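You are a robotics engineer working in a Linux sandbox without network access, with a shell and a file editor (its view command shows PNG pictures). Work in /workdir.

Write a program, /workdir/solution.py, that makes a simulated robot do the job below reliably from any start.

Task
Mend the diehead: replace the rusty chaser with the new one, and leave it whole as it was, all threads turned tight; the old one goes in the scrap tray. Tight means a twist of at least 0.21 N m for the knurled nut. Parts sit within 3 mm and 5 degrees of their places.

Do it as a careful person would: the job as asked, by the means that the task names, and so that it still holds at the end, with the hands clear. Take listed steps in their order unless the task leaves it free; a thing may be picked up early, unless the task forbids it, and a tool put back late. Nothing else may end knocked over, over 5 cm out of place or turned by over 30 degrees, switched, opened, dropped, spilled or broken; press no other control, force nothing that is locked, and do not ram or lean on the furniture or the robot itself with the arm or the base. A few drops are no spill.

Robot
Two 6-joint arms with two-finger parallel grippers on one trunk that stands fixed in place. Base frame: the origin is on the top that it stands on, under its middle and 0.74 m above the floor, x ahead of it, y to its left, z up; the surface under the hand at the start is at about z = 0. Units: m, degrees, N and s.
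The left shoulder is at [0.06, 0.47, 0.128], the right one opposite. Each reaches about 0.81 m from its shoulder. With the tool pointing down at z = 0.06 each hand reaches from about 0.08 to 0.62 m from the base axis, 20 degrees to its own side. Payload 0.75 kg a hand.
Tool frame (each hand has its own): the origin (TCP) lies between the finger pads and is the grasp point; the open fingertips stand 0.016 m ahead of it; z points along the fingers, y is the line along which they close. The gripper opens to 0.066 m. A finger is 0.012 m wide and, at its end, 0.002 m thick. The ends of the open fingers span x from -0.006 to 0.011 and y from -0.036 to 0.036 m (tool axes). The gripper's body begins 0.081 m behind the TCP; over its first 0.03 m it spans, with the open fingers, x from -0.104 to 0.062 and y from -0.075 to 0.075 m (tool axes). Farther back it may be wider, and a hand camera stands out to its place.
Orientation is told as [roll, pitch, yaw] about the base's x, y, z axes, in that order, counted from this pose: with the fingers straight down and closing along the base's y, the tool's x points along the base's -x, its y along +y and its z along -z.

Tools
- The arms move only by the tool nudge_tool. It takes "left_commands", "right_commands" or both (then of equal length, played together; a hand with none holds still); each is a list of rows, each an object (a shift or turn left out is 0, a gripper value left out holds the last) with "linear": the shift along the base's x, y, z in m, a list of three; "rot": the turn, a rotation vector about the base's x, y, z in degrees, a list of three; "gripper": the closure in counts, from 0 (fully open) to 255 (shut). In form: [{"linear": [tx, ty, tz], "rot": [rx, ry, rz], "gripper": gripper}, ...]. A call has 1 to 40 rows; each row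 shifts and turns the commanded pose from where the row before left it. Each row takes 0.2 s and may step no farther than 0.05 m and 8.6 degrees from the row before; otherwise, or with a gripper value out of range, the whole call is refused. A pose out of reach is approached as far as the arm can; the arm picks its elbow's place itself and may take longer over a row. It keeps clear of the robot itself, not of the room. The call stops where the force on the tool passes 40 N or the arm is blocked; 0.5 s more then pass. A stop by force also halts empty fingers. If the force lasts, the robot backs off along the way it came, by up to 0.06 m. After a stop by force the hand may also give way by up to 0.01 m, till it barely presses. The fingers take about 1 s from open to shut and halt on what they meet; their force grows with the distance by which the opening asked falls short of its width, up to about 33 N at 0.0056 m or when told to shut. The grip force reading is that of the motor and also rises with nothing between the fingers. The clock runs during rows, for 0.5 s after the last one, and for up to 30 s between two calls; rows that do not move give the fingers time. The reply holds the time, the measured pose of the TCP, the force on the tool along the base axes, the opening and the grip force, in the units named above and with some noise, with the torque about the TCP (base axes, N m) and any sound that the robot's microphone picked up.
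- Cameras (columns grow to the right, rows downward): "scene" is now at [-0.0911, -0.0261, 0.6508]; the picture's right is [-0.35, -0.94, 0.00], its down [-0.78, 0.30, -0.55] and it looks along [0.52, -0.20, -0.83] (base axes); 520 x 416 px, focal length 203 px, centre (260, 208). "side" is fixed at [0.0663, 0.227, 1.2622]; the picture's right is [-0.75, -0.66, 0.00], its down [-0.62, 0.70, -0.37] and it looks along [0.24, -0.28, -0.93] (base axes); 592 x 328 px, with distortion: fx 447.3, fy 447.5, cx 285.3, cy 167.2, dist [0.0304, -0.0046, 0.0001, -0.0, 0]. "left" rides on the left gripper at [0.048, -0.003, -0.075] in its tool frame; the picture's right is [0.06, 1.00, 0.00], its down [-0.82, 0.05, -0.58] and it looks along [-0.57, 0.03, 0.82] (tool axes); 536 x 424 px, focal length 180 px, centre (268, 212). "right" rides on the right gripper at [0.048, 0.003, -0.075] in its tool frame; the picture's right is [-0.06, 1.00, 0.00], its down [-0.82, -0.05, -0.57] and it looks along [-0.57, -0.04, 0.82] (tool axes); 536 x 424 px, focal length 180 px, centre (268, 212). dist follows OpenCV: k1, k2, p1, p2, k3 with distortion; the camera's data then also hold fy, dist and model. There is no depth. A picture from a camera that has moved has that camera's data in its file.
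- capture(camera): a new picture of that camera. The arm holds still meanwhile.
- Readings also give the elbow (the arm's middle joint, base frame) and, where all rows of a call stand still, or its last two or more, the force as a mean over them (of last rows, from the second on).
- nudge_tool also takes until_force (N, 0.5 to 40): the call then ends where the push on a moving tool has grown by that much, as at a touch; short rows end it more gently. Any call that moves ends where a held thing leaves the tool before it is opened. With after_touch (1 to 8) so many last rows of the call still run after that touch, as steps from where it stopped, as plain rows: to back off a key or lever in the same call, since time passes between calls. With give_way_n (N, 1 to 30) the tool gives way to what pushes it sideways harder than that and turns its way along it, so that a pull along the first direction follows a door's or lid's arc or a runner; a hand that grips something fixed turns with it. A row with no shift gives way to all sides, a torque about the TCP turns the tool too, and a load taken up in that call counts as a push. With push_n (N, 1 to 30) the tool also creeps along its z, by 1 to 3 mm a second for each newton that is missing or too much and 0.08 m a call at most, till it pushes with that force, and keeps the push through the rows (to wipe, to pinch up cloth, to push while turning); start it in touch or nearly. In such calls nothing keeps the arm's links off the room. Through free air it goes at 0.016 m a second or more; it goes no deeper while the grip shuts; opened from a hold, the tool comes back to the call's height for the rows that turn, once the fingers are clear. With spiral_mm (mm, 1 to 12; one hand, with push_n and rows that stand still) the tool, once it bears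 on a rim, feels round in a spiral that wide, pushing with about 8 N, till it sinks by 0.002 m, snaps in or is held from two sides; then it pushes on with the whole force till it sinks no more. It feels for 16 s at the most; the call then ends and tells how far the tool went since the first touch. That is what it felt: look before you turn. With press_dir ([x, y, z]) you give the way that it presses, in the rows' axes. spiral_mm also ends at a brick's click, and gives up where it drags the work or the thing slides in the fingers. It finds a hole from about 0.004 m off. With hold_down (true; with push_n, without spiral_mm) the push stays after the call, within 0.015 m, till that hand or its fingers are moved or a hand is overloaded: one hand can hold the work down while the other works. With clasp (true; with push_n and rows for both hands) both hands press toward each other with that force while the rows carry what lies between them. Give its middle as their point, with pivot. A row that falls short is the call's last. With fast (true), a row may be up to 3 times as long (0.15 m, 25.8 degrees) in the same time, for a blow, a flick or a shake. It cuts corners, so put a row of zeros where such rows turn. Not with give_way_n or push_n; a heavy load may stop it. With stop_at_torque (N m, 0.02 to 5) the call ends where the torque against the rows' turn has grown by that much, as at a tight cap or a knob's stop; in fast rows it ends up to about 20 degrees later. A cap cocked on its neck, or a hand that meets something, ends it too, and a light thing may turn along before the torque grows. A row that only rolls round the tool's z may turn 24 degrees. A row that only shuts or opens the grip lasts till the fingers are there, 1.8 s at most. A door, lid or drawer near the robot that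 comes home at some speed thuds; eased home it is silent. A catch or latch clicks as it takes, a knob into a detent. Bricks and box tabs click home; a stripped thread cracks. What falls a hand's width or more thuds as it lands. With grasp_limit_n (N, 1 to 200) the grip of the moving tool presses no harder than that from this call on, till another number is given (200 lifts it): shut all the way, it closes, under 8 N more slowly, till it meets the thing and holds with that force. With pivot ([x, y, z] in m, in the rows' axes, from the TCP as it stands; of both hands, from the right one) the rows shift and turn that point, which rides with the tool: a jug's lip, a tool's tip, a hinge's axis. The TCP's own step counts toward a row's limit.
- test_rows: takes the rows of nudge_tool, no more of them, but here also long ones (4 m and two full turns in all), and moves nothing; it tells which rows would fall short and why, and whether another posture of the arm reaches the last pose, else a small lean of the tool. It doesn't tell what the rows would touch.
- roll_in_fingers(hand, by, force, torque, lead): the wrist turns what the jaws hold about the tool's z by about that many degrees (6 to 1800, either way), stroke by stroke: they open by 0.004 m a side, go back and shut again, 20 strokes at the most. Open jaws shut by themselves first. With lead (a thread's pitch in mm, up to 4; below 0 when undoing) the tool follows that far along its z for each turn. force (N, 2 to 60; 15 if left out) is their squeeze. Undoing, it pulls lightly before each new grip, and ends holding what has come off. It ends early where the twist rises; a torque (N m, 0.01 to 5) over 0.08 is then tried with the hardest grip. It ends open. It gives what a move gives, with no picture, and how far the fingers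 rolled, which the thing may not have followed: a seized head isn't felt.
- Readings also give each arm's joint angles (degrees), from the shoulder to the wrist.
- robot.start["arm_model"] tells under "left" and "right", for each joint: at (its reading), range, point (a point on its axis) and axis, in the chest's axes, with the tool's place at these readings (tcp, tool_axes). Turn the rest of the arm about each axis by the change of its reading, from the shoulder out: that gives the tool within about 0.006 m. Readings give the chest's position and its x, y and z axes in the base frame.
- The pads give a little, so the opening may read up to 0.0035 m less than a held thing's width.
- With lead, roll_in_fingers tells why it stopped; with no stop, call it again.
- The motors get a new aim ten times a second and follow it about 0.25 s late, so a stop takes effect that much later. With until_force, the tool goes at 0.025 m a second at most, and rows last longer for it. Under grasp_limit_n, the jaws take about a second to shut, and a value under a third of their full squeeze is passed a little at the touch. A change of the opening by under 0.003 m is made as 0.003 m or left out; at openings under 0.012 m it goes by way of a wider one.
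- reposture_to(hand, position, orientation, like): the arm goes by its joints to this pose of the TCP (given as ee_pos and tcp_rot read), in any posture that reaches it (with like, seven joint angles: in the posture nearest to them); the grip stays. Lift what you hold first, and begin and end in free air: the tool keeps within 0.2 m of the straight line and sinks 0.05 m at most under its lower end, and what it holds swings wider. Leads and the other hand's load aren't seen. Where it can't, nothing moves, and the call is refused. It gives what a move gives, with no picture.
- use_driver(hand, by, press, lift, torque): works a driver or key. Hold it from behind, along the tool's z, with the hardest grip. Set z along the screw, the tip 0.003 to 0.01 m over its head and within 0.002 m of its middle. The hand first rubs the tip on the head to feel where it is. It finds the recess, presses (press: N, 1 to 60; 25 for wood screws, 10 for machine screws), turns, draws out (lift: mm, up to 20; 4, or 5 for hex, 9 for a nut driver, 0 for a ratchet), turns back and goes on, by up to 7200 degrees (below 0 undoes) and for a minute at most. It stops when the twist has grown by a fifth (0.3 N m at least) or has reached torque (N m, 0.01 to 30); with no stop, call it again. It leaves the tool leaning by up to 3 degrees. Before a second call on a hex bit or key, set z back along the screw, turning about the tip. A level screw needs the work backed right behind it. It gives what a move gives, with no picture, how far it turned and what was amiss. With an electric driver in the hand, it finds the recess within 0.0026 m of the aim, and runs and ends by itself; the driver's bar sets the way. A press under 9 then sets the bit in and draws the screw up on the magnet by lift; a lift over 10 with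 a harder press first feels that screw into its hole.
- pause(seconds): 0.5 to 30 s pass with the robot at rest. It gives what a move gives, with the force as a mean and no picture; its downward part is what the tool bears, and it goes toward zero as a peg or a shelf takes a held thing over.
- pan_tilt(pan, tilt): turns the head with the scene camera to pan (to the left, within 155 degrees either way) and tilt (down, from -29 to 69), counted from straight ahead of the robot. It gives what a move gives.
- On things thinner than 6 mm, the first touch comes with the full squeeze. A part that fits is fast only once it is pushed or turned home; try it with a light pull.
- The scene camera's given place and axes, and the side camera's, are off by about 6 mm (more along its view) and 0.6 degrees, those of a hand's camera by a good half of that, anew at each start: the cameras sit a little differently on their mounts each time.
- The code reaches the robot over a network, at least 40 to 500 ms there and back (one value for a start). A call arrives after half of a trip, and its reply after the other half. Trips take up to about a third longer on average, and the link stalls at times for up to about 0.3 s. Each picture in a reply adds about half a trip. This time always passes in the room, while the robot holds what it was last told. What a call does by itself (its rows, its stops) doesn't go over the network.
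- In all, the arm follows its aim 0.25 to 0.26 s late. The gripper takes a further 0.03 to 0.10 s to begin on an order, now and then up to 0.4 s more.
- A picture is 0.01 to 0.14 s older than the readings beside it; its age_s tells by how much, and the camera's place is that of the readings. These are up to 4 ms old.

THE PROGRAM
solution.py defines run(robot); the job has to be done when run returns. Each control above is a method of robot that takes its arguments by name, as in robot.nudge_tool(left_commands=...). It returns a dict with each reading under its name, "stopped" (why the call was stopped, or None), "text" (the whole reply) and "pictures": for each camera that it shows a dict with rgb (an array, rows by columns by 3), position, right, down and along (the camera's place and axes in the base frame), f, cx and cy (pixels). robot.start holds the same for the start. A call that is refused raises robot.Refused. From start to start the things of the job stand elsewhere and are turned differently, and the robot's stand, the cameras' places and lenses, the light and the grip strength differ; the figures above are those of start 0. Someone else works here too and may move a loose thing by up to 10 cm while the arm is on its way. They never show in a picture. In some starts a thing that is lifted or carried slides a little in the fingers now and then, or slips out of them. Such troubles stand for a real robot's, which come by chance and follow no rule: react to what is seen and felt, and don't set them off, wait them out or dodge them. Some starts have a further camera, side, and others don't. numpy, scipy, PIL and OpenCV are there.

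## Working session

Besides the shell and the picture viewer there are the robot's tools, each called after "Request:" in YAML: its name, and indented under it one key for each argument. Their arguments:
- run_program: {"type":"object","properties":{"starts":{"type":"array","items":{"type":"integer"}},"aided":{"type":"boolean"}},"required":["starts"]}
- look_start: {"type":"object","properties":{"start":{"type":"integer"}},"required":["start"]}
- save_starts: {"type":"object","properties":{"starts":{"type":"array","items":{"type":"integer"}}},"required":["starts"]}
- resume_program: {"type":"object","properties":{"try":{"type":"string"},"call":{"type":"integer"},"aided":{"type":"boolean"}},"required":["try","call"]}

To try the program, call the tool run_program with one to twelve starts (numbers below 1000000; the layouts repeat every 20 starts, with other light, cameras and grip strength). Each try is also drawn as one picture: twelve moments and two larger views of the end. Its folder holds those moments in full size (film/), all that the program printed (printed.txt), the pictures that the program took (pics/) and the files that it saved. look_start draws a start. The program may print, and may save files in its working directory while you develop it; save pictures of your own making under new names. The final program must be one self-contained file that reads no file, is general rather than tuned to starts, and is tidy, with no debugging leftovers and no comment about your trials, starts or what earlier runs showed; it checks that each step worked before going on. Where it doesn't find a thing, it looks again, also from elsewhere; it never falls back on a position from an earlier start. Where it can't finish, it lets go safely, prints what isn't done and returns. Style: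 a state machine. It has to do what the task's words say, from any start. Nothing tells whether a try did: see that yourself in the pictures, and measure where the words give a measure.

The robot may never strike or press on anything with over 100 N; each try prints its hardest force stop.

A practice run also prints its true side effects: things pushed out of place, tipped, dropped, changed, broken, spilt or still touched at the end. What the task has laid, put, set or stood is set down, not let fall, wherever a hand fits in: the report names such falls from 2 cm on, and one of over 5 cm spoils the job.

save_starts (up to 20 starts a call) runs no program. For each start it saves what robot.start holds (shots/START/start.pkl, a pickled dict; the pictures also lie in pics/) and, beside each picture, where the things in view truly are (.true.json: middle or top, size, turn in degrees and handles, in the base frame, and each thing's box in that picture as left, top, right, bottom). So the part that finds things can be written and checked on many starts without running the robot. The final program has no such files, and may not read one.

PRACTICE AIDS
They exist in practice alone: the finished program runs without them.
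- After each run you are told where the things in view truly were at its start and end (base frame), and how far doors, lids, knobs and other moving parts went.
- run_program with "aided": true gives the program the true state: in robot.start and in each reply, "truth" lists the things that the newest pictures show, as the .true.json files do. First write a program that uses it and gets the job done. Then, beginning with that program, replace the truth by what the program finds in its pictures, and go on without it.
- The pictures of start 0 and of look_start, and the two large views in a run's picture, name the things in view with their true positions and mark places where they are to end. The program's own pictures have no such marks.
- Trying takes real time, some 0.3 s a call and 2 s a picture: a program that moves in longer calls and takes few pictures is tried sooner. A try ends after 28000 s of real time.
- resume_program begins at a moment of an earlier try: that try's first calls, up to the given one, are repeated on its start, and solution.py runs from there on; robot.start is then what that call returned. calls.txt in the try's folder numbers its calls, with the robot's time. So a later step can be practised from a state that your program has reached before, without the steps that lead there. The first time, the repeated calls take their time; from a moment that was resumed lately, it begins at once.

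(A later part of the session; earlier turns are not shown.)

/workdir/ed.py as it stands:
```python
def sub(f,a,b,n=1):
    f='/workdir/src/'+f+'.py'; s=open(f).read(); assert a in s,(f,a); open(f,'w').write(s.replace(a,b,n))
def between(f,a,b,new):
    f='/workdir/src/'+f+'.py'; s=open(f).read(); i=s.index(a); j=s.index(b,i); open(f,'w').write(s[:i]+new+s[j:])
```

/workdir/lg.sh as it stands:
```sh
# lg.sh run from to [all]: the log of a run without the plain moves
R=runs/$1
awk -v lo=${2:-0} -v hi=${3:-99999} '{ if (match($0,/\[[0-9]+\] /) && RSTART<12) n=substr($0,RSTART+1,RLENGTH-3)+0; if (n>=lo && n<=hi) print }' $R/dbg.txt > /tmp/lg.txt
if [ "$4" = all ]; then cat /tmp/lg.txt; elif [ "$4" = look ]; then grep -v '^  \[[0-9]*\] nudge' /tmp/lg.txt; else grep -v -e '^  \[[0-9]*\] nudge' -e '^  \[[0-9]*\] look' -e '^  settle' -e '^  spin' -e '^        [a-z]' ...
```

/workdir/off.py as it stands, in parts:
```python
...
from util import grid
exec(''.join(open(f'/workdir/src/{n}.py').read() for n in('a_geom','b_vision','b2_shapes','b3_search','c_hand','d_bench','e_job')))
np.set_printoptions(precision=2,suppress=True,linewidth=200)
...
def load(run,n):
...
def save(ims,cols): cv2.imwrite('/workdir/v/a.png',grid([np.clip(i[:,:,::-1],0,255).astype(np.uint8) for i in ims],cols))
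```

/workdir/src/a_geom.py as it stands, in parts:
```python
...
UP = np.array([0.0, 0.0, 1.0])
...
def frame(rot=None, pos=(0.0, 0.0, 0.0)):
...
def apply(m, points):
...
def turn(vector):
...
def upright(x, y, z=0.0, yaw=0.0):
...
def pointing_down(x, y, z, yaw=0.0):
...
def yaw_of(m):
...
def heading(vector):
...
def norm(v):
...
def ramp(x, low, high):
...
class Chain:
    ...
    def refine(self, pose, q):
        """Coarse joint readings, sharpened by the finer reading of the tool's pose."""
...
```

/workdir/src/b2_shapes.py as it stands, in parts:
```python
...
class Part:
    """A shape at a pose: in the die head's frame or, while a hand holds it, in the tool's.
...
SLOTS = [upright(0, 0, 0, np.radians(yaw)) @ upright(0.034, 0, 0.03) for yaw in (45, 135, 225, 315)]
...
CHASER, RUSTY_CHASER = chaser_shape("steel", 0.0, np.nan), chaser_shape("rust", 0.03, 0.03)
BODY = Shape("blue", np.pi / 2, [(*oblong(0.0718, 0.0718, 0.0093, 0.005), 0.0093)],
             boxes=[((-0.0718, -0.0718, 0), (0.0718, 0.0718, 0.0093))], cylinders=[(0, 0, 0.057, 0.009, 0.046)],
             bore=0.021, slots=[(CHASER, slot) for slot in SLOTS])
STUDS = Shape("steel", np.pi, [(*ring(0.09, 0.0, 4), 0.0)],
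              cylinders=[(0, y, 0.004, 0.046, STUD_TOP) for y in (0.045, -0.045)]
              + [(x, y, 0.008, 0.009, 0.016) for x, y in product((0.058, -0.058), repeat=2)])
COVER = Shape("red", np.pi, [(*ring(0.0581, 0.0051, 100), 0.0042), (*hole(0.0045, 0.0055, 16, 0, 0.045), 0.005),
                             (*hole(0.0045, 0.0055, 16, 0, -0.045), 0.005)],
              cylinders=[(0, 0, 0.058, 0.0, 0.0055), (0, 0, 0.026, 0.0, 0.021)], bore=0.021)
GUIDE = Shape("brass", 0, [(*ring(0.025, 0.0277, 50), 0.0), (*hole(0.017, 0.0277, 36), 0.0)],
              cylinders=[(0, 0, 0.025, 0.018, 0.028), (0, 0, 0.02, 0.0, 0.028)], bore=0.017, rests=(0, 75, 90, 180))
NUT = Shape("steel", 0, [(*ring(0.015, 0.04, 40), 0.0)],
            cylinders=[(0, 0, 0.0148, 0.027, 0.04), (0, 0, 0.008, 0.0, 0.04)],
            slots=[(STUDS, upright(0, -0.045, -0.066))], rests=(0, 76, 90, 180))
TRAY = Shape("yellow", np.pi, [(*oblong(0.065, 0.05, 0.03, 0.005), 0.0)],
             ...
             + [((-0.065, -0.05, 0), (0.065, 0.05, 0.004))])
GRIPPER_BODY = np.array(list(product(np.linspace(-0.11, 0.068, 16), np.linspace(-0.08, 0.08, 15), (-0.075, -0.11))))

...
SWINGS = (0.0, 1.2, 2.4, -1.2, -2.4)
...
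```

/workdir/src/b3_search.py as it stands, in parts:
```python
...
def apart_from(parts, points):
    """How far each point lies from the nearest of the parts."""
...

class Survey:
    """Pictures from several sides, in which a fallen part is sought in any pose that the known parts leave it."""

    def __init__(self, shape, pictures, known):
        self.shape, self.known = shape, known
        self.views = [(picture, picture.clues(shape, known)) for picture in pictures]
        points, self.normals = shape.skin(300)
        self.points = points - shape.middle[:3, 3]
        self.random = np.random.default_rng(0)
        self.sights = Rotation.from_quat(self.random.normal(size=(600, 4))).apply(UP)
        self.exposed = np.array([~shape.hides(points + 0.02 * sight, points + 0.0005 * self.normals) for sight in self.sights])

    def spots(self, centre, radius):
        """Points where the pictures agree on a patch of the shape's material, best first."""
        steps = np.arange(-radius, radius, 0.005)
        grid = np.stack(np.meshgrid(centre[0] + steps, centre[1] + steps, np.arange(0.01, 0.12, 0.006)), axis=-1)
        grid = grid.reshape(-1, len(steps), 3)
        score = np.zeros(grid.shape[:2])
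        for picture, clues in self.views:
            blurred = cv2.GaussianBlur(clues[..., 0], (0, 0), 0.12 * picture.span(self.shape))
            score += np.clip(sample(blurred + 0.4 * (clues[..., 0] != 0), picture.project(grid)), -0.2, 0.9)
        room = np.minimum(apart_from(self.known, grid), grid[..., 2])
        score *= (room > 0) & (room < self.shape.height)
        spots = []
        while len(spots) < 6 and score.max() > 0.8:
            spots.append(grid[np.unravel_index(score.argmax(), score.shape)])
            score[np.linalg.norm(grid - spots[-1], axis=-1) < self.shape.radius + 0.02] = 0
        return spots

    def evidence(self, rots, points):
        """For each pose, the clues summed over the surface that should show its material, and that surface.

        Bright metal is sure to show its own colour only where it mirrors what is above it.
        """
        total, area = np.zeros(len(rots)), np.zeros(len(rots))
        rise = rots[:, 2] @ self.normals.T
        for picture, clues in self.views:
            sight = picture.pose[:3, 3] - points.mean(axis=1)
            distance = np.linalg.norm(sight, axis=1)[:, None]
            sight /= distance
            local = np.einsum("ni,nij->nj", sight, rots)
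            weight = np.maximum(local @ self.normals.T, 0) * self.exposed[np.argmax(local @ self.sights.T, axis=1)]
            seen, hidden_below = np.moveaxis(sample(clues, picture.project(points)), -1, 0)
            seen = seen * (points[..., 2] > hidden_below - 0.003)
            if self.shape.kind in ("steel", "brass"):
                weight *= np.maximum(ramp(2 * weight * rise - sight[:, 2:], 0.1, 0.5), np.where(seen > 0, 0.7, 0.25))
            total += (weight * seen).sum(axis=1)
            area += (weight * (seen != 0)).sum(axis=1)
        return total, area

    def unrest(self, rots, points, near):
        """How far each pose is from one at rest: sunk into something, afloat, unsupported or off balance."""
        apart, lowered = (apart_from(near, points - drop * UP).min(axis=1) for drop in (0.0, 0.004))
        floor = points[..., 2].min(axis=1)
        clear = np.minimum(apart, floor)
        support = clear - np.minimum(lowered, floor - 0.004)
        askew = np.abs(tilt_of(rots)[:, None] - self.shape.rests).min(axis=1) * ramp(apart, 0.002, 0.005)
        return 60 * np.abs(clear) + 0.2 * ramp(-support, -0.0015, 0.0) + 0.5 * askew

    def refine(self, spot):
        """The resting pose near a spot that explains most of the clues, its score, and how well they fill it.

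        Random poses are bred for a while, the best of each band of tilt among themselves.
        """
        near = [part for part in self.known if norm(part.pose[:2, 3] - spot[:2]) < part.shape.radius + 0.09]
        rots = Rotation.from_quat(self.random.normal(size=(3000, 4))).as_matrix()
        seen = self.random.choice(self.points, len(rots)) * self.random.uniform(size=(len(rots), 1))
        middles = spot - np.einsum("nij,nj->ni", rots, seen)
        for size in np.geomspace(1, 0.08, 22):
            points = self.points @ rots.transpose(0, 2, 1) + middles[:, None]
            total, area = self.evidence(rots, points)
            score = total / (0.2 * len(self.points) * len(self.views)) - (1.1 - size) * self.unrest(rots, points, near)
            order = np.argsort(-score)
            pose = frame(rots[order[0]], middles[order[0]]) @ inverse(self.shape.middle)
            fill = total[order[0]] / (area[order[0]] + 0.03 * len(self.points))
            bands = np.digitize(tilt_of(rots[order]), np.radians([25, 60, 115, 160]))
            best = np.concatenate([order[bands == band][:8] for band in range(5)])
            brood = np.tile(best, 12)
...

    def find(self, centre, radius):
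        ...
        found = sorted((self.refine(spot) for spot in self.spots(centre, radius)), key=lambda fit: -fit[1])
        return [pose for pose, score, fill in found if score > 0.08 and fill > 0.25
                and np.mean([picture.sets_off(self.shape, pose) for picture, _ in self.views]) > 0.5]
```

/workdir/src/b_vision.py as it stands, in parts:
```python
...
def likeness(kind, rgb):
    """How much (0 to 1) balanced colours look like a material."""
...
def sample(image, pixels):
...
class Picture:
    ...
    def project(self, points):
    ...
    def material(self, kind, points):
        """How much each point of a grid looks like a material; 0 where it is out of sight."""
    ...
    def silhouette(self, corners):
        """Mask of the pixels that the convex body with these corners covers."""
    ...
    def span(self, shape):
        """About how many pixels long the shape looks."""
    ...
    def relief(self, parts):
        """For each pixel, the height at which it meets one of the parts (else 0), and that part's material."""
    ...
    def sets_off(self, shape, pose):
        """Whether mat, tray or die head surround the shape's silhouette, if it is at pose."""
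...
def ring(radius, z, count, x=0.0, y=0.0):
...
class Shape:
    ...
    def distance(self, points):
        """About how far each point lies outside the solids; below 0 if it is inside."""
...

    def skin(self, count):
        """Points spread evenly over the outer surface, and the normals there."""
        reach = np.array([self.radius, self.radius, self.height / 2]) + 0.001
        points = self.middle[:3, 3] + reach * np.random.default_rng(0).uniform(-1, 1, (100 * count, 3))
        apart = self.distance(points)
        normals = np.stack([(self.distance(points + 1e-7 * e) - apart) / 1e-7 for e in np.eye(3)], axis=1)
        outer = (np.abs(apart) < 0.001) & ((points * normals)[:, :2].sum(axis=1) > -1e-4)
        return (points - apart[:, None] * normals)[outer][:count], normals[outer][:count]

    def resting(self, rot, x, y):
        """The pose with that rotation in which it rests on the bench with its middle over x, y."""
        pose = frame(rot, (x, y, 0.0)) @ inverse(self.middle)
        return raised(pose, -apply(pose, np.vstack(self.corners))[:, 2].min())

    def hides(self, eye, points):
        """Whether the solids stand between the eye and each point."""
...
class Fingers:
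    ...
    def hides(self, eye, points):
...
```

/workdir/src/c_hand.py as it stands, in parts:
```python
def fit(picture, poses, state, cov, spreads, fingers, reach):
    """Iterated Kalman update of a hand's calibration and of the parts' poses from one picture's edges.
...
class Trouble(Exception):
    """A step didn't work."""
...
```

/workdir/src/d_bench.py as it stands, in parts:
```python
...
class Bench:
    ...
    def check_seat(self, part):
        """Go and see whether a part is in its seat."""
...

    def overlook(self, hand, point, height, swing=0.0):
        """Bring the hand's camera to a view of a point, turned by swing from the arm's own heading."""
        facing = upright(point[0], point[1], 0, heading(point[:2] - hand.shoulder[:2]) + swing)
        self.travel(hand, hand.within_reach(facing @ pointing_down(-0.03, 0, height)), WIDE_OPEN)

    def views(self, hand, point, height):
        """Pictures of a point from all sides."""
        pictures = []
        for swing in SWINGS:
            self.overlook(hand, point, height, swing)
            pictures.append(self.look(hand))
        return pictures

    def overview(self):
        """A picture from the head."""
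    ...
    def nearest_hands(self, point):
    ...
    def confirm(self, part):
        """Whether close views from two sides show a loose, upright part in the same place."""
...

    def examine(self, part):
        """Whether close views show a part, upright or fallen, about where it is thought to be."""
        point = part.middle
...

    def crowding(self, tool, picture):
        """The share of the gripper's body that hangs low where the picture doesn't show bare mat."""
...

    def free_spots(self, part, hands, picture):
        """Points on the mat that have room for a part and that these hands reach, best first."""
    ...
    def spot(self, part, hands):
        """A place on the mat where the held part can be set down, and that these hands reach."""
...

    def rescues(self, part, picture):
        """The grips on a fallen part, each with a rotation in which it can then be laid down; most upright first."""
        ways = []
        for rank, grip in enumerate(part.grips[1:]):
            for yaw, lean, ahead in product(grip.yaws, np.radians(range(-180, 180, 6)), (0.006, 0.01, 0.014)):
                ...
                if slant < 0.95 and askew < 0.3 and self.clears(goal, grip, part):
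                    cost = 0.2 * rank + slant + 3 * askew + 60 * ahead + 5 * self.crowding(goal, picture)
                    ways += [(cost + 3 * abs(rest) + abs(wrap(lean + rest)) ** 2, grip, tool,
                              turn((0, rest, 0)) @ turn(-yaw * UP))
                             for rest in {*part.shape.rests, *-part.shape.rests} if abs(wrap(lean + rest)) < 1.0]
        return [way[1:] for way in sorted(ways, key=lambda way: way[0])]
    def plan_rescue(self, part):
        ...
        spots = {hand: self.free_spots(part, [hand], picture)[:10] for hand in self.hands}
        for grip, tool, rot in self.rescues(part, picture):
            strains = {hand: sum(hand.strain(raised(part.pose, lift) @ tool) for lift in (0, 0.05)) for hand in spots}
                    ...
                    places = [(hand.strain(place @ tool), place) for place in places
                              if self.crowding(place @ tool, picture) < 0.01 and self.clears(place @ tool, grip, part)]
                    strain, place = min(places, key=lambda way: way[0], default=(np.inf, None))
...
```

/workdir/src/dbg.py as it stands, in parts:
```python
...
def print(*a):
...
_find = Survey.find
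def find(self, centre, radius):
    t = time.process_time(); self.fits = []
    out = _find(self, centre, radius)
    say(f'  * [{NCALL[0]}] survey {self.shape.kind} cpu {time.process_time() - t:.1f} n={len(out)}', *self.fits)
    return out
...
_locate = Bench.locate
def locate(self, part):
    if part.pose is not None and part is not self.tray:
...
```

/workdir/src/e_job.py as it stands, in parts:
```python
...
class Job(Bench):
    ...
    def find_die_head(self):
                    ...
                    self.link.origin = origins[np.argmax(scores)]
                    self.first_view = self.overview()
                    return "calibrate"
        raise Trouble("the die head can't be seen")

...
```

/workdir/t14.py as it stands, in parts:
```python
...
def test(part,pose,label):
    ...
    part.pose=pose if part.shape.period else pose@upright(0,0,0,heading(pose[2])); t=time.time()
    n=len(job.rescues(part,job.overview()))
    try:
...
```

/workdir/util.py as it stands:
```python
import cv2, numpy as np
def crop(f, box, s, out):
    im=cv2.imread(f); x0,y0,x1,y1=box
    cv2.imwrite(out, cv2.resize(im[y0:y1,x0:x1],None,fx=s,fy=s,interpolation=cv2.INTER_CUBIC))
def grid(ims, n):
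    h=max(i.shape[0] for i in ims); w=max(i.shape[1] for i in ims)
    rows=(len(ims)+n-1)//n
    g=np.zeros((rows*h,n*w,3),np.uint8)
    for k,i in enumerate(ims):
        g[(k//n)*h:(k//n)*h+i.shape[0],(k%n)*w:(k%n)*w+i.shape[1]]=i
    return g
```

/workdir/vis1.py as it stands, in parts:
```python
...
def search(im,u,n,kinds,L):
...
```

View /workdir/v/a.png

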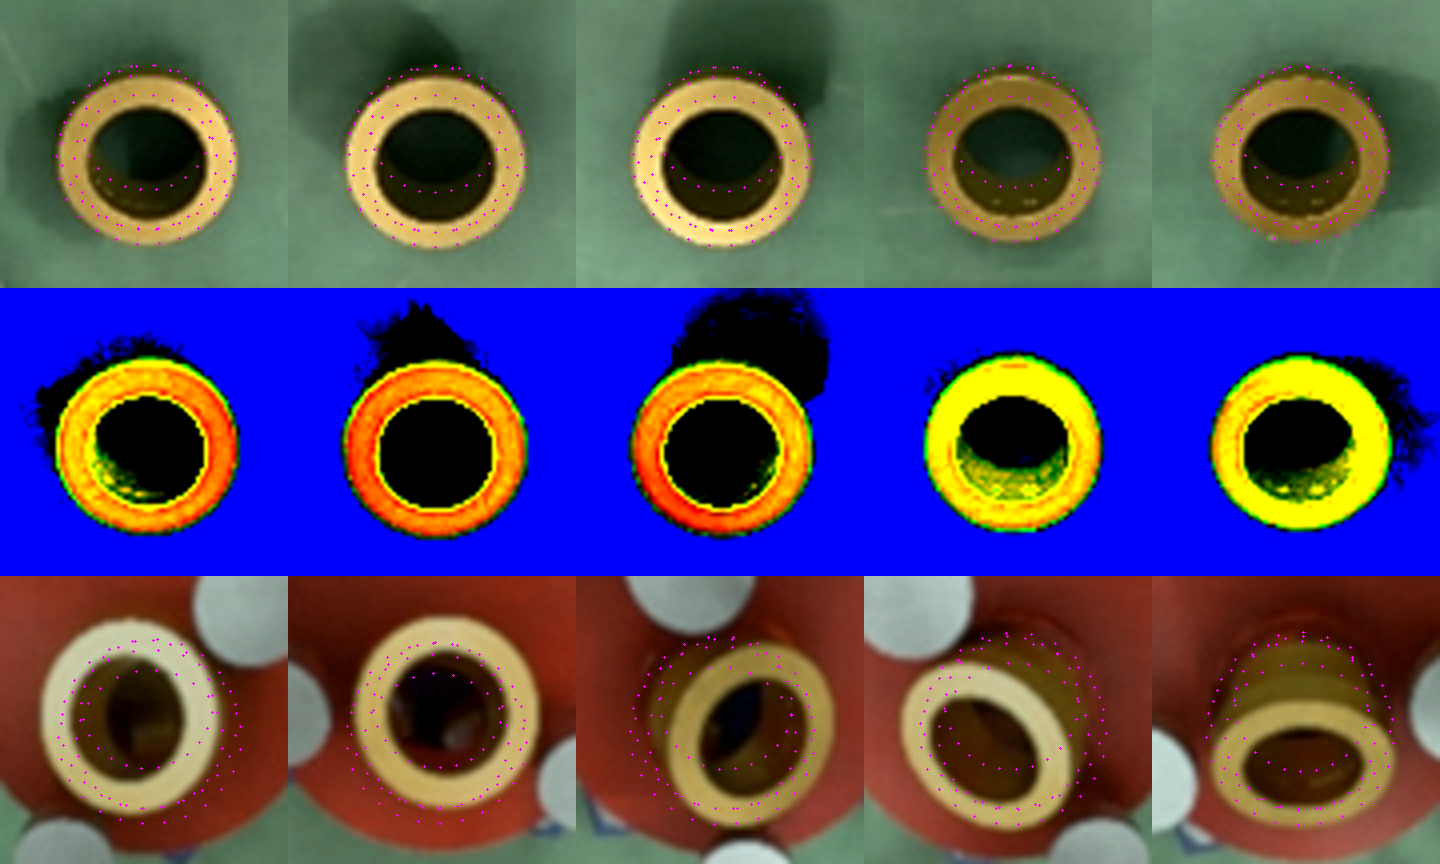

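```bash
cd /workdir && python3 - <<'E'
from ed import *
between('b_vision','    def skin(self','    def resting(self','''    def skin(self, count):
        """Points spread evenly over the outer surface, and the normals there."""
        reach = np.array([self.radius, self.radius, self.height / 2]) + 0.001
        points = self.middle[:3, 3] + reach * np.random.default_rng(0).uniform(-1, 1, (1000 * count, 3))
        points = points[np.abs(self.distance(points)) < 0.0005]
        apart = self.distance(points)
        normals = np.stack([(self.distance(points + 1e-7 * e) - apart) / 1e-7 for e in np.eye(3)], axis=1)
        points -= apart[:, None] * normals
        order = np.lexsort([heading(points.T), np.round(points[:, 2] / 0.005), np.round(normals[:, 2])])
        order = order[(points * normals)[order, :2].sum(axis=1) > -1e-4]
        chosen = order[np.linspace(0, len(order) - 1, count).astype(int)]
        return points[chosen], normals[chosen]

''')
between('b3_search','class Survey','    def unrest','''class Survey:
    """Pictures from several sides, in which a fallen part is sought in any pose that the known parts leave it."""

    def __init__(self, shape, pictures, known):
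        self.shape, self.known = shape, known
        self.views = [(picture, picture.clues(shape, known)) for picture in pictures]
        points, self.normals = shape.skin(300)
        self.points = points - shape.middle[:3, 3]
        self.random = np.random.default_rng(0)
        self.sights = Rotation.from_quat(self.random.normal(size=(600, 4))).apply(UP)
        self.exposed = np.array([~shape.hides(points + 0.02 * sight, points + 0.0005 * self.normals)
                                 for sight in self.sights])

    def spots(self, centre, radius, possible):
        """Possible points where the pictures agree on a patch of the shape's material, best first."""
        steps = np.arange(-radius, radius, 0.005)
        floor = np.dstack([*np.meshgrid(centre[0] + steps, centre[1] + steps), np.zeros((len(steps),) * 2)])
        levels = np.arange(0.01, 0.12, 0.006)
        grid = np.vstack([floor + level * UP for level in levels])
        score = np.zeros(grid.shape[:2])
        for picture, clues in self.views:
            blurred = cv2.GaussianBlur(clues[..., 0], (0, 0), 0.12 * picture.span(self.shape))
            score += np.clip(sample(blurred + 0.5 * (clues[..., 0] != 0), picture.project(grid)), -0.2, 0.9)
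        room = np.minimum(apart_from(self.known, grid), grid[..., 2])
        score *= (room > 0) & (room < self.shape.height) & np.tile(possible(floor), (len(levels), 1))
        spots = []
        while len(spots) < 6 and score.max() > 0.8:
            spots.append(grid[np.unravel_index(score.argmax(), score.shape)])
            score[np.linalg.norm(grid - spots[-1], axis=-1) < self.shape.radius + 0.02] = 0
        return spots

    def evidence(self, rots, points, spot):
        """For each pose, the clues summed over the pixels that should show its material, and their number.

        Bright metal is sure to show its own colour only where it mirrors what is above it.
        """
        total, area = np.zeros(len(rots)), np.zeros(len(rots))
        rise = rots[:, 2] @ self.normals.T
        for picture, clues in self.views:
            eye = picture.pose[:3, 3]
            sight = (eye - spot) / norm(eye - spot)
            facing = np.maximum(sight @ rots @ self.normals.T, 0)
            weight = facing * self.exposed[np.argmax(sight @ rots @ self.sights.T, axis=1)]
            weight *= ((eye[2] - spot[2]) / (eye[2] - points[..., 2])) ** 2
            seen, hidden_below = np.moveaxis(sample(clues, picture.project(points)), -1, 0)
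            seen = seen * (points[..., 2] > hidden_below - 0.003)
            if self.shape.kind in ("steel", "brass"):
                weight *= np.maximum(ramp(2 * facing * rise - sight[2], 0.1, 0.5), np.where(seen > 0, 0.7, 0.25))
            total += (weight * seen).sum(axis=1)
            area += (weight * (seen != 0)).sum(axis=1)
        return total, area

''')
sub('b3_search','self.evidence(rots, points)','self.evidence(rots, points, spot)')
sub('b3_search','''    def find(self, centre, radius):
        """The poses near centre in which the pictures show the shape, best first."""
        found = sorted((self.refine(spot) for spot in self.spots(centre, radius)), key=lambda fit: -fit[1])
''','''    def find(self, centre, radius, possible):
        """The poses in which the pictures show the shape over possible points near centre, best first."""
        found = sorted((self.refine(spot) for spot in self.spots(centre, radius, possible)), key=lambda fit: -fit[1])
''')
sub('d_bench','''    def overlook(self, hand, point, height, swing=0.0):''','''    def overlook(self, hand, point, height, swing=0.0, back=0.03):''')
sub('d_bench','pointing_down(-0.03, 0, height)','pointing_down(-back, 0, height)')
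sub('d_bench','''    def views(self, hand, point, height):
        """Pictures of a point from all sides."""
        pictures = []
        for swing in SWINGS:
            self.overlook(hand, point, height, swing)
''','''    def views(self, point, height, back):
        """Pictures of a point from all sides."""
        hand, pictures = self.nearest_hands(point)[0], []
        for swing in SWINGS:
            self.overlook(hand, point, height, swing, back)
''')
between('d_bench','    def examine(self','    def locate(self','''    def examine(self, part, possible):
        """Whether close views show a part, upright or fallen, about where it is thought to be."""
        point = part.middle
        pictures = self.views(point, point[2] + 0.125, 0.055)
        for pose in Survey(part.shape, pictures, self.known()).find(point, 0.025, possible):
            part.pose = pose
            if not part.shape.period:
                part.pose = pose @ upright(0, 0, 0, heading(pose[2]))
            elif part.shape.boxes and pose[2, 2] < 0:
                part.pose = pose @ frame(turn((np.pi, 0, 0)), (0, 0, part.shape.height))
            if part.near_seat:
                part.pose, part.seated = upright(*part.seat[:2, 3], part.pose[2, 3], yaw_of(part.seat)), True
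            elif part.stands:
                part.pose = upright(*part.middle[:2], 0, yaw_of(part.pose))
                return self.confirm(part)
            return True
        return False

    def seek(self, part):
        """Find a part: back in its seat if it was over that, else anywhere, looking from more and more places.

        A part that may have fallen isn't sought where things of its material stood when the job began.
        """
        may_lie = part.pose is not None and part in self.movable
        last = np.eye(4) if part.pose is None else part.pose
        centre = (last @ part.shape.middle)[:3, 3]
        if part.seat is not None and norm(centre[:2] - part.seat[:2, 3]) < 0.015:
            self.check_seat(part)
            if part.seated and part.matched > 0.7 * part.shown:
                return
        part.lost, part.seated, part.oriented, part.pose = True, False, False, last
        ruled_out = [other.middle for other in self.known() if other.shape.kind == part.shape.kind and not other.seated]

        def near(points, point, radius):
            return np.linalg.norm((points - point)[..., :2], axis=-1) < radius

        def possible(points):
            before = np.mean([self.first_view.material(part.shape.kind, points * (1, 1, 0) + offset)
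                              for radius in (0.006, 0.015) for offset in ring(radius, 0.012, 8)[0]], axis=0)
            fresh = (before < 0.12) | near(points, centre, 0.03) | (not may_lie)
            return fresh & ~np.any([near(points, point, 0.02) for point in ruled_out], axis=0)

        for least, point in product((0.7, 0.45), [centre, *centre + ring(0.12, 0.0, 4)[0][::-1]]):
            pictures = self.views(point, 0.19, 0.03)
            poses = Survey(part.shape, pictures, self.known()).find(point, 0.2, possible) if may_lie else []
            poses += [pose for picture in pictures for pose in picture.search(part.shape, point, 0.28, least=least)
                      if picture.sets_off(part.shape, pose)]
            for part.pose in poses:
                middle = part.middle
                if possible(middle[None, None]).all():
                    if self.examine(part, possible) if may_lie else self.confirm(part):
                        return
                    ruled_out.append(middle)
            part.pose = last if may_lie else None
        raise Trouble(f"the {part.name} can't be found")

''')
sub('e_job','''                    self.first_view = self.overview()
''','''                    self.first_view = self.overview()
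                    self.first_view.covered = self.first_view.silhouette(DIE_HEAD_HULL) > 0
''')
sub('b2_shapes','GRIPPER_BODY =','DIE_HEAD_HULL = np.vstack([ring(0.105, 0.0, 24)[0], ring(0.07, 0.11, 24)[0]])\nGRIPPER_BODY =')
between('d_bench','    def crowding(self','    def free_spots','''    def clutter(self, picture):
        """A measure of how much of the gripper's body hangs low where the picture shows neither mat nor a known part."""
        known = cv2.dilate(picture.relief(self.known())[0], np.ones((5, 5), np.uint8)) > 0
        unknown = np.float32((likeness("mat", picture.rgb) < 0.3) & ~known)

        def crowding(tool):
            points = apply(tool, GRIPPER_BODY)
            return float(sample(unknown, picture.project(points[None]))[0] @ ramp(-points[:, 2], -0.14, -0.04) ** 3)
        return crowding

''')
sub('d_bench','def rescues(self, part, picture):','def rescues(self, part, crowding):')
sub('d_bench','60 * ahead + 5 * self.crowding(goal, picture)','60 * ahead + 0.5 * crowding(goal)')
sub('d_bench','''        for grip, tool, rot in self.rescues(part, picture):''','''        crowding = self.clutter(picture)
        for grip, tool, rot in self.rescues(part, crowding):''')
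sub('d_bench','if self.crowding(place @ tool, picture) < 0.01 and','if crowding(place @ tool) < 0.7 and')
sub('dbg','def find(self, centre, radius):','def find(self, centre, radius, possible):')
sub('dbg','_find(self, centre, radius)','_find(self, centre, radius, possible)')
E
cat > t9.py <<'E'
from off import *
import time
from multiprocessing import Pool
def P(sh,pose):
    p=Part('x',sh); p.pose=pose; return p
base=[P(BODY,np.eye(4)),P(STUDS,np.eye(4)),P(COVER,upright(0,0,0.06))]+[P(CHASER,s) for s in SLOTS]
def show(run,ns,known,centre,radius=0.03,shape='NUT',name='knurled nut'):
    shape=globals()[shape]
    if len(ns)==2: ns=[n for n in range(ns[0],ns[1]+1) if glob.glob(f'runs/{run}/dbg/{n:04d}.pkl')]
    L=[load(run,n) for n in ns]; pics=[l[0] for l in L]; d=L[0][1]
    t0=time.time(); S=Survey(shape,pics,known); F=sorted([S.refine(s) for s in S.spots(centre,radius,lambda p:p[...,0]<9)],key=lambda f:-f[1])
    o=[t['centre'] for t in pickle.load(open(sorted(glob.glob(f'runs/{run}/dbg/*.pkl'))[0],'rb'))['truth'] if t['name']=='die head cover'][0]
    out=f"{run} {ns[0]} {time.time()-t0:.0f}s "+str([(((np.array(t['centre'])-[o[0],o[1],0])*1000).round().tolist(),t['tilt']) for t in d['truth'] if t['name']==name])
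    for pose,sc,fill in F[:3]: out+='\n   %.2f fill %.2f off %.1f '%(sc,fill,np.mean([p.sets_off(shape,pose) for p in pics]))+str(((pose@shape.middle)[:3,3]*1000).round())+'tilt %.0f head %.0f'%(np.degrees(np.arccos(pose[2,2])),np.degrees(heading(pose[:2,2])))
    return out
def f(a): return show(*a)
if __name__=='__main__':
    rn=[P(NUT,upright(0,-0.045,0.066))]; ln=[P(NUT,upright(0,0.045,0.066))]; G=(0.025,'GUIDE','pipe guide')
    for o in Pool(2).map(f,[('026_start0',(721,730),base+rn+ln,(-.143,-.02),*G),('026_start3',(86,95),base+rn+ln,(0,0),*G),('026_start3',(168,177),base+rn+ln,(-.22,.085),*G),('026_start3',(127,136),base+rn+ln,(-.124,.088),*G),
      ('024_start7',(420,428),base,(-0.115,0.141)),('026_start1',(265,274),base,(.053,-.145)),
      ('023_start17',(144,153),base+rn,(0,0))]+[('025_start17',ns,base+rn,(0,0),0.025) for ns in ([175,183],[197,205],[219,227])],1): print(o)
E
python3 t9.py
```

```text
026_start0 722 28s [([-143.0, -20.0, 14.0], 0)]
   0.87 fill 0.87 off 1.0 [-144.  -19.   14.]tilt 0 head -179
   0.87 fill 0.87 off 1.0 [-143.  -19.   14.]tilt 1 head 139
026_start3 87 119s [([-3.0, 1.0, 89.0], 27)]
   1.41 fill 0.74 off 1.0 [-4.  0. 88.]tilt 21 head -177
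   1.12 fill 0.75 off 1.0 [-4.  1. 90.]tilt 24 head 165
   0.90 fill 0.75 off 1.0 [-3.  1. 90.]tilt 21 head 150
026_start3 169 8s [([-220.0, 84.0, 14.0], 0)]
   0.80 fill 0.80 off 1.0 [-222.   84.   15.]tilt 1 head 159
   0.80 fill 0.80 off 1.0 [-219.   83.   14.]tilt 1 head -63
026_start3 128 15s [([-123.0, 86.0, 23.0], 75)]
   0.88 fill 0.74 off 1.0 [-121.   85.   25.]tilt 88 head 146
024_start7 420 13s [([-115.0, 141.0, 13.0], 76), ([20.0, -195.0, 20.0], 0)]
   0.21 fill 0.34 off 1.0 [-114.  140.   12.]tilt 76 head -8
026_start1 266 15s [([-212.0, 172.0, 20.0], 0), ([53.0, -145.0, 20.0], 180)]
   0.24 fill 0.32 off 1.0 [  54. -145.   20.]tilt 179 head -176
023_start17 144 81s [([-2.0, 4.0, 70.0], 145), ([0.0, -45.0, 86.0], 0)]
   0.43 fill 0.48 off 1.0 [-2.  4. 70.]tilt 145 head -48
   0.32 fill 0.48 off 1.0 [-2.  4. 70.]tilt 145 head -48
   0.21 fill 0.46 off 1.0 [-3.  4. 71.]tilt 147 head -46
025_start17 175 65s [([4.0, 4.0, 70.0], 149), ([0.0, -45.0, 86.0], 0)]
   0.31 fill 0.24 off 1.0 [ 7. -1. 51.]tilt 21 head -176
   0.26 fill 0.35 off 1.0 [ 5.  3. 70.]tilt 147 head -131
   0.17 fill 0.34 off 1.0 [ 5.  4. 70.]tilt 149 head -133
025_start17 197 58s [([4.0, 4.0, 70.0], 149), ([0.0, -45.0, 86.0], 0)]
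   0.23 fill 0.19 off 1.0 [-1. -7. 51.]tilt 18 head 103
   0.18 fill 0.30 off 1.0 [ 7.  6. 78.]tilt 136 head -126
   0.13 fill 0.29 off 1.0 [ 2.  3. 70.]tilt 145 head -134
025_start17 219 54s [([4.0, 4.0, 70.0], 149), ([0.0, -45.0, 86.0], 0)]
   0.21 fill 0.17 off 1.0 [-0. -6. 50.]tilt 15 head 104
   0.17 fill 0.28 off 1.0 [ 5.  5. 77.]tilt 135 head -128
   0.12 fill 0.27 off 1.0 [ 6.  5. 77.]tilt 138 head -129
```

```bash
cd /workdir && python3 - <<'E'
from ed import *
sub('b3_search','weight *= ((eye[2] - spot[2]) / (eye[2] - points[..., 2])) ** 2','weight *= (0.2 / (eye[2] - points[..., 2])) ** 2')
sub('b2_shapes','rests=(0, 75, 90, 180)','rests=(0, 75, 180)')
sub('b2_shapes','rests=(0, 76, 90, 180)','rests=(0, 76, 180)')
sub('d_bench','''        ways = []
        for rank''','''        ways, rests = [], {sign * rest for rest in (*part.shape.rests, np.pi / 2) for sign in (1, -1)}
        for rank''')
sub('d_bench','for rest in {*part.shape.rests, *-part.shape.rests} if','for rest in rests if')
sub('b3_search','score > 0.08 and fill > 0.25','score > 0.06 and fill > 0.24')
E
sed -i 's/n=len(job.rescues(part,job.overview()))/n=len(job.rescues(part,job.clutter(job.overview())))/' t14.py; python3 t14.py; W=260 sh lg.sh 026_start2 314 600 | grep -v 'dip\|wiggle\|survey' | head -40
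```

```text
bore 149 -133 34 right grip 4 slant 29 tcp [ 4.  4. 93.] -> place [-144. -133.    8.] tilt 76 slant 44 8s
bore 152 -135 14 right grip 4 slant 2 tcp [ 8.  6. 93.] -> place [-161. -143.   40.] tilt 180 slant 30 7s
bore 148 -45 32 right grip 3 slant 34 tcp [-5.  7. 95.] -> place [-161. -124.    8.] tilt 76 slant 38 9s
bore 153 -46 0 the fallen left nut is out of reach 7s
upside 4133 left grip 2 slant 48 tcp [-105.   92.   32.] -> place [-244.  177.    8.] tilt 76 slant 56 15s
lying 0 553 left grip 1 slant 28 tcp [-13. 110.  30.] -> place [-225.  177.    0.] tilt 0 slant 48 4s
lying 60 452 left grip 1 slant 8 tcp [-25. 118.  21.] -> place [-272.  177.    8.] tilt 76 slant 8 3s
lying 120 454 left grip 1 slant 8 tcp [-35. 118.  21.] -> place [-272.  177.    8.] tilt 76 slant 8 2s
lying 180 604 left grip 1 slant 28 tcp [-47. 110.  30.] -> place [-225.  177.    0.] tilt 0 slant 48 3s
lying 240 366 left grip 1 slant 4 tcp [-38.  96.  22.] -> place [-208.  187.    8.] tilt 76 slant 4 2s
lying 300 396 left grip 1 slant 4 tcp [-22.  96.  22.] -> place [-208.  187.    8.] tilt 76 slant 4 3s
!! [314] INJECTED drop of new chaser [-154.  105.   67.]
  [317] pause 0 {'seconds': 1.0} t=746.2 r [0.2463, -0.3576, 0.2439] [2.4, 0.5, 28.6] F[1.2, 0.5, 0.3] M[0.0, -0.09, 0.0] w=0.066 g=0.1
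!! [320] fit_new_chaser: the new chaser has left the fingers
CK 320 lost new chaser
!! [320] LOST new chaser last [-158.  112.] [([-201.0, 142.0, 7.0], -116.0, 90)]
  * [349] examine True new chaser mid [-202.  142.    7.] tilt 89 z [-0.93  0.38  0.03] x [-0.38 -0.93 -0.  ] seated False | err [-1.  0.  0.] Tyaw -116.0 Ttilt 90
  * [349] seek new chaser mid [-202.  142.    7.] tilt 89 z [-0.93  0.38  0.03] x [-0.38 -0.93 -0.  ] seated False | err [-1.  0.  0.] Tyaw -116.0 Ttilt 90
  * [352] plan_rescue left grip 2 slant 31 -> place [-298.  179.    7.] tilt 90 slant 30
  * [359] hold new chaser left [18.3 -0.   5.2] [-49.7   0. ] w=0.0348 g=32.2 q=[  64.   27.   99.   19.   79. -146.]
  * let_go new chaser [0.  0.  1.2] [-0.3 -0.5 -0. ] [-1.8, 6.0, 18.4]
  * [400] examine True new chaser mid [-280.  179.    8.] tilt 89 z [1.   0.09 0.01] x [-0.09  1.   -0.02] seated False | err [ 0. -1.  1.] Tyaw 91.0 Ttilt 90
  * [400] seek new chaser mid [-280.  179.    8.] tilt 89 z [1.   0.09 0.01] x [-0.09  1.   -0.02] seated False | err [ 0. -1.  1.] Tyaw 91.0 Ttilt 90
  * [402] plan_rescue left grip 2 slant 53 -> place [-111.  115.    0.] tilt 0 slant 36
  * [409] hold new chaser left [-8.5 -0.  28.3] [33.6  0. ] w=0.0349 g=33.3 q=[  57.   23.  121.   47.   74. -148.]
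  * let_go new chaser [0.  0.  2.5] [-0.2 -0.8 -0. ] [-2.6, 0.1, 12.0]
  * [445] confirm new chaser True [-105.7  115.1]
  * [445] examine True new chaser mid [-106.  115.   15.] tilt 0 z [0. 0. 1.] x [ 0.51 -0.86  0.  ] seated False | err [1. 0. 0.] Tyaw 121.0 Ttilt 0
  * [445] seek new chaser mid [-106.  115.   15.] tilt 0 z [0. 0. 1.] x [ 0.51 -0.86  0.  ] seated False | err [1. 0. 0.] Tyaw 121.0 Ttilt 0
  * [445] locate new chaser
CK 445 fit_new_chaser t=1115.8 cpu=121
CK 445 find_teeth t=1115.8 cpu=121
  * [449] greyness 0.0
  * [455] greyness 0.8498472571372986
CK 455 fit_new_chaser t=1133.0 cpu=122
  * [466] hold new chaser left [ 3.7  0.  34.6] [0.3 0. ] w=0.0132 g=32.9 q=[64. 21. 98. -1. 60.  6.]
  * let_go new chaser [ 0.2 -0.2  0.9] [-0.7 -0.5 -0. ] [1.4, -2.8, 13.9]
  * [484] sits new chaser True
CK 484 fit_cover t=1181.7 cpu=123
  * [494] hold cover right [ 1.8 -0.  24.7] [-0.5  0. ] w=0.0526 g=32.7 q=[ 67. -10. 145.   2.  47. -24.]
       held cover slide [-0.1  0.   0. ] [ 0.1 -0.2 -0.1] | err [-1.  1.  1.] Tyaw -90.0 Ttilt 0
       held cover slide [-0.   0.   0.2] [ 0.1 -0.2 -0.1] | err [ 0. -1.  0.] Tyaw -90.0 Ttilt 0
       held cover slide [0.  0.  0.1] [0.  0.5 0.2] | err [0. 0. 1.] Tyaw -90.0 Ttilt 1
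  * let_go cover [ 0.8 -0.1  0.2] [ 0.  -0.3 -0. ] [0.6, 0.0, 1.9]
  * [509] sits cover True
CK 509 fit_nuts t=1232.5 cpu=124
!! [514] fit_nuts: the left nut isn't where it was
CK 514 lost left nut
!! [514] LOST left nut last [-210.  178.] [([-214.0, 192.0, 12.0], 11.0, 76), ([-191.0, -140.0, 20.0], 32.0, 0)]
  * [536] examine True left nut mid [-214.  191.   13.] tilt 76 z [-0.04  0.97  0.25] x [ 0.01 -0.25  0.97] seated False | err [-0. -1.  1.] Tyaw 11.0 Ttilt 76
  * [536] seek left nut mid [-214.  191.   13.] tilt 76 z [-0.04  0.97  0.25] x [ 0.01 -0.25  0.97] seated False | err [-0. -1.  1.] Tyaw 11.0 Ttilt 76
```

```bash
cd /workdir && cat > t15.py <<'E'
from off import *
run='026_start2'; last=None
for f in sorted(glob.glob(f'runs/{run}/dbg/*.pkl')):
    n=int(f[-8:-4])
    if 300<n<420:
        t=[(t['centre'],t['tilt']) for t in pickle.load(open(f,'rb'))['truth'] if t['name']=='knurled nut' and t['centre'][1]>0]
        if t and t!=last: print(n,t); last=t
def row(ns,c):
    a=[]
    for n in ns:
        if not glob.glob(f'runs/{run}/dbg/{n:04d}.pkl'): continue
        p,d=load(run,n)
        u=p.project(np.array(c)).astype(int)
        a.append(cv2.resize(p.rgb[u[1]-28:u[1]+28,u[0]-28:u[0]+28],None,fx=5,fy=5,interpolation=cv2.INTER_CUBIC))
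    return a
print([t for t in load(run,349)[1]['truth'] if t['name']=='new chaser'])
save(row(range(340,350),(-.201,.142,.007))[:5]+row(range(391,401),(-.28,.179,.007))[:5]+row(range(446,462),(-.106,.115,.015))[:5],5)
E
python3 t15.py
```

```text
301 [([0.146, 0.161, 0.02], 0)]
323 [([0.142, 0.175, 0.013], 76)]
411 [([0.143, 0.175, 0.012], 76)]
[{'name': 'new chaser', 'centre': [0.156, 0.125, 0.007], 'size': [0.036, 0.014, 0.03], 'yaw': -116.0, 'tilt': 90, 'foot_top_z': [0.0, 0.014]}]
```

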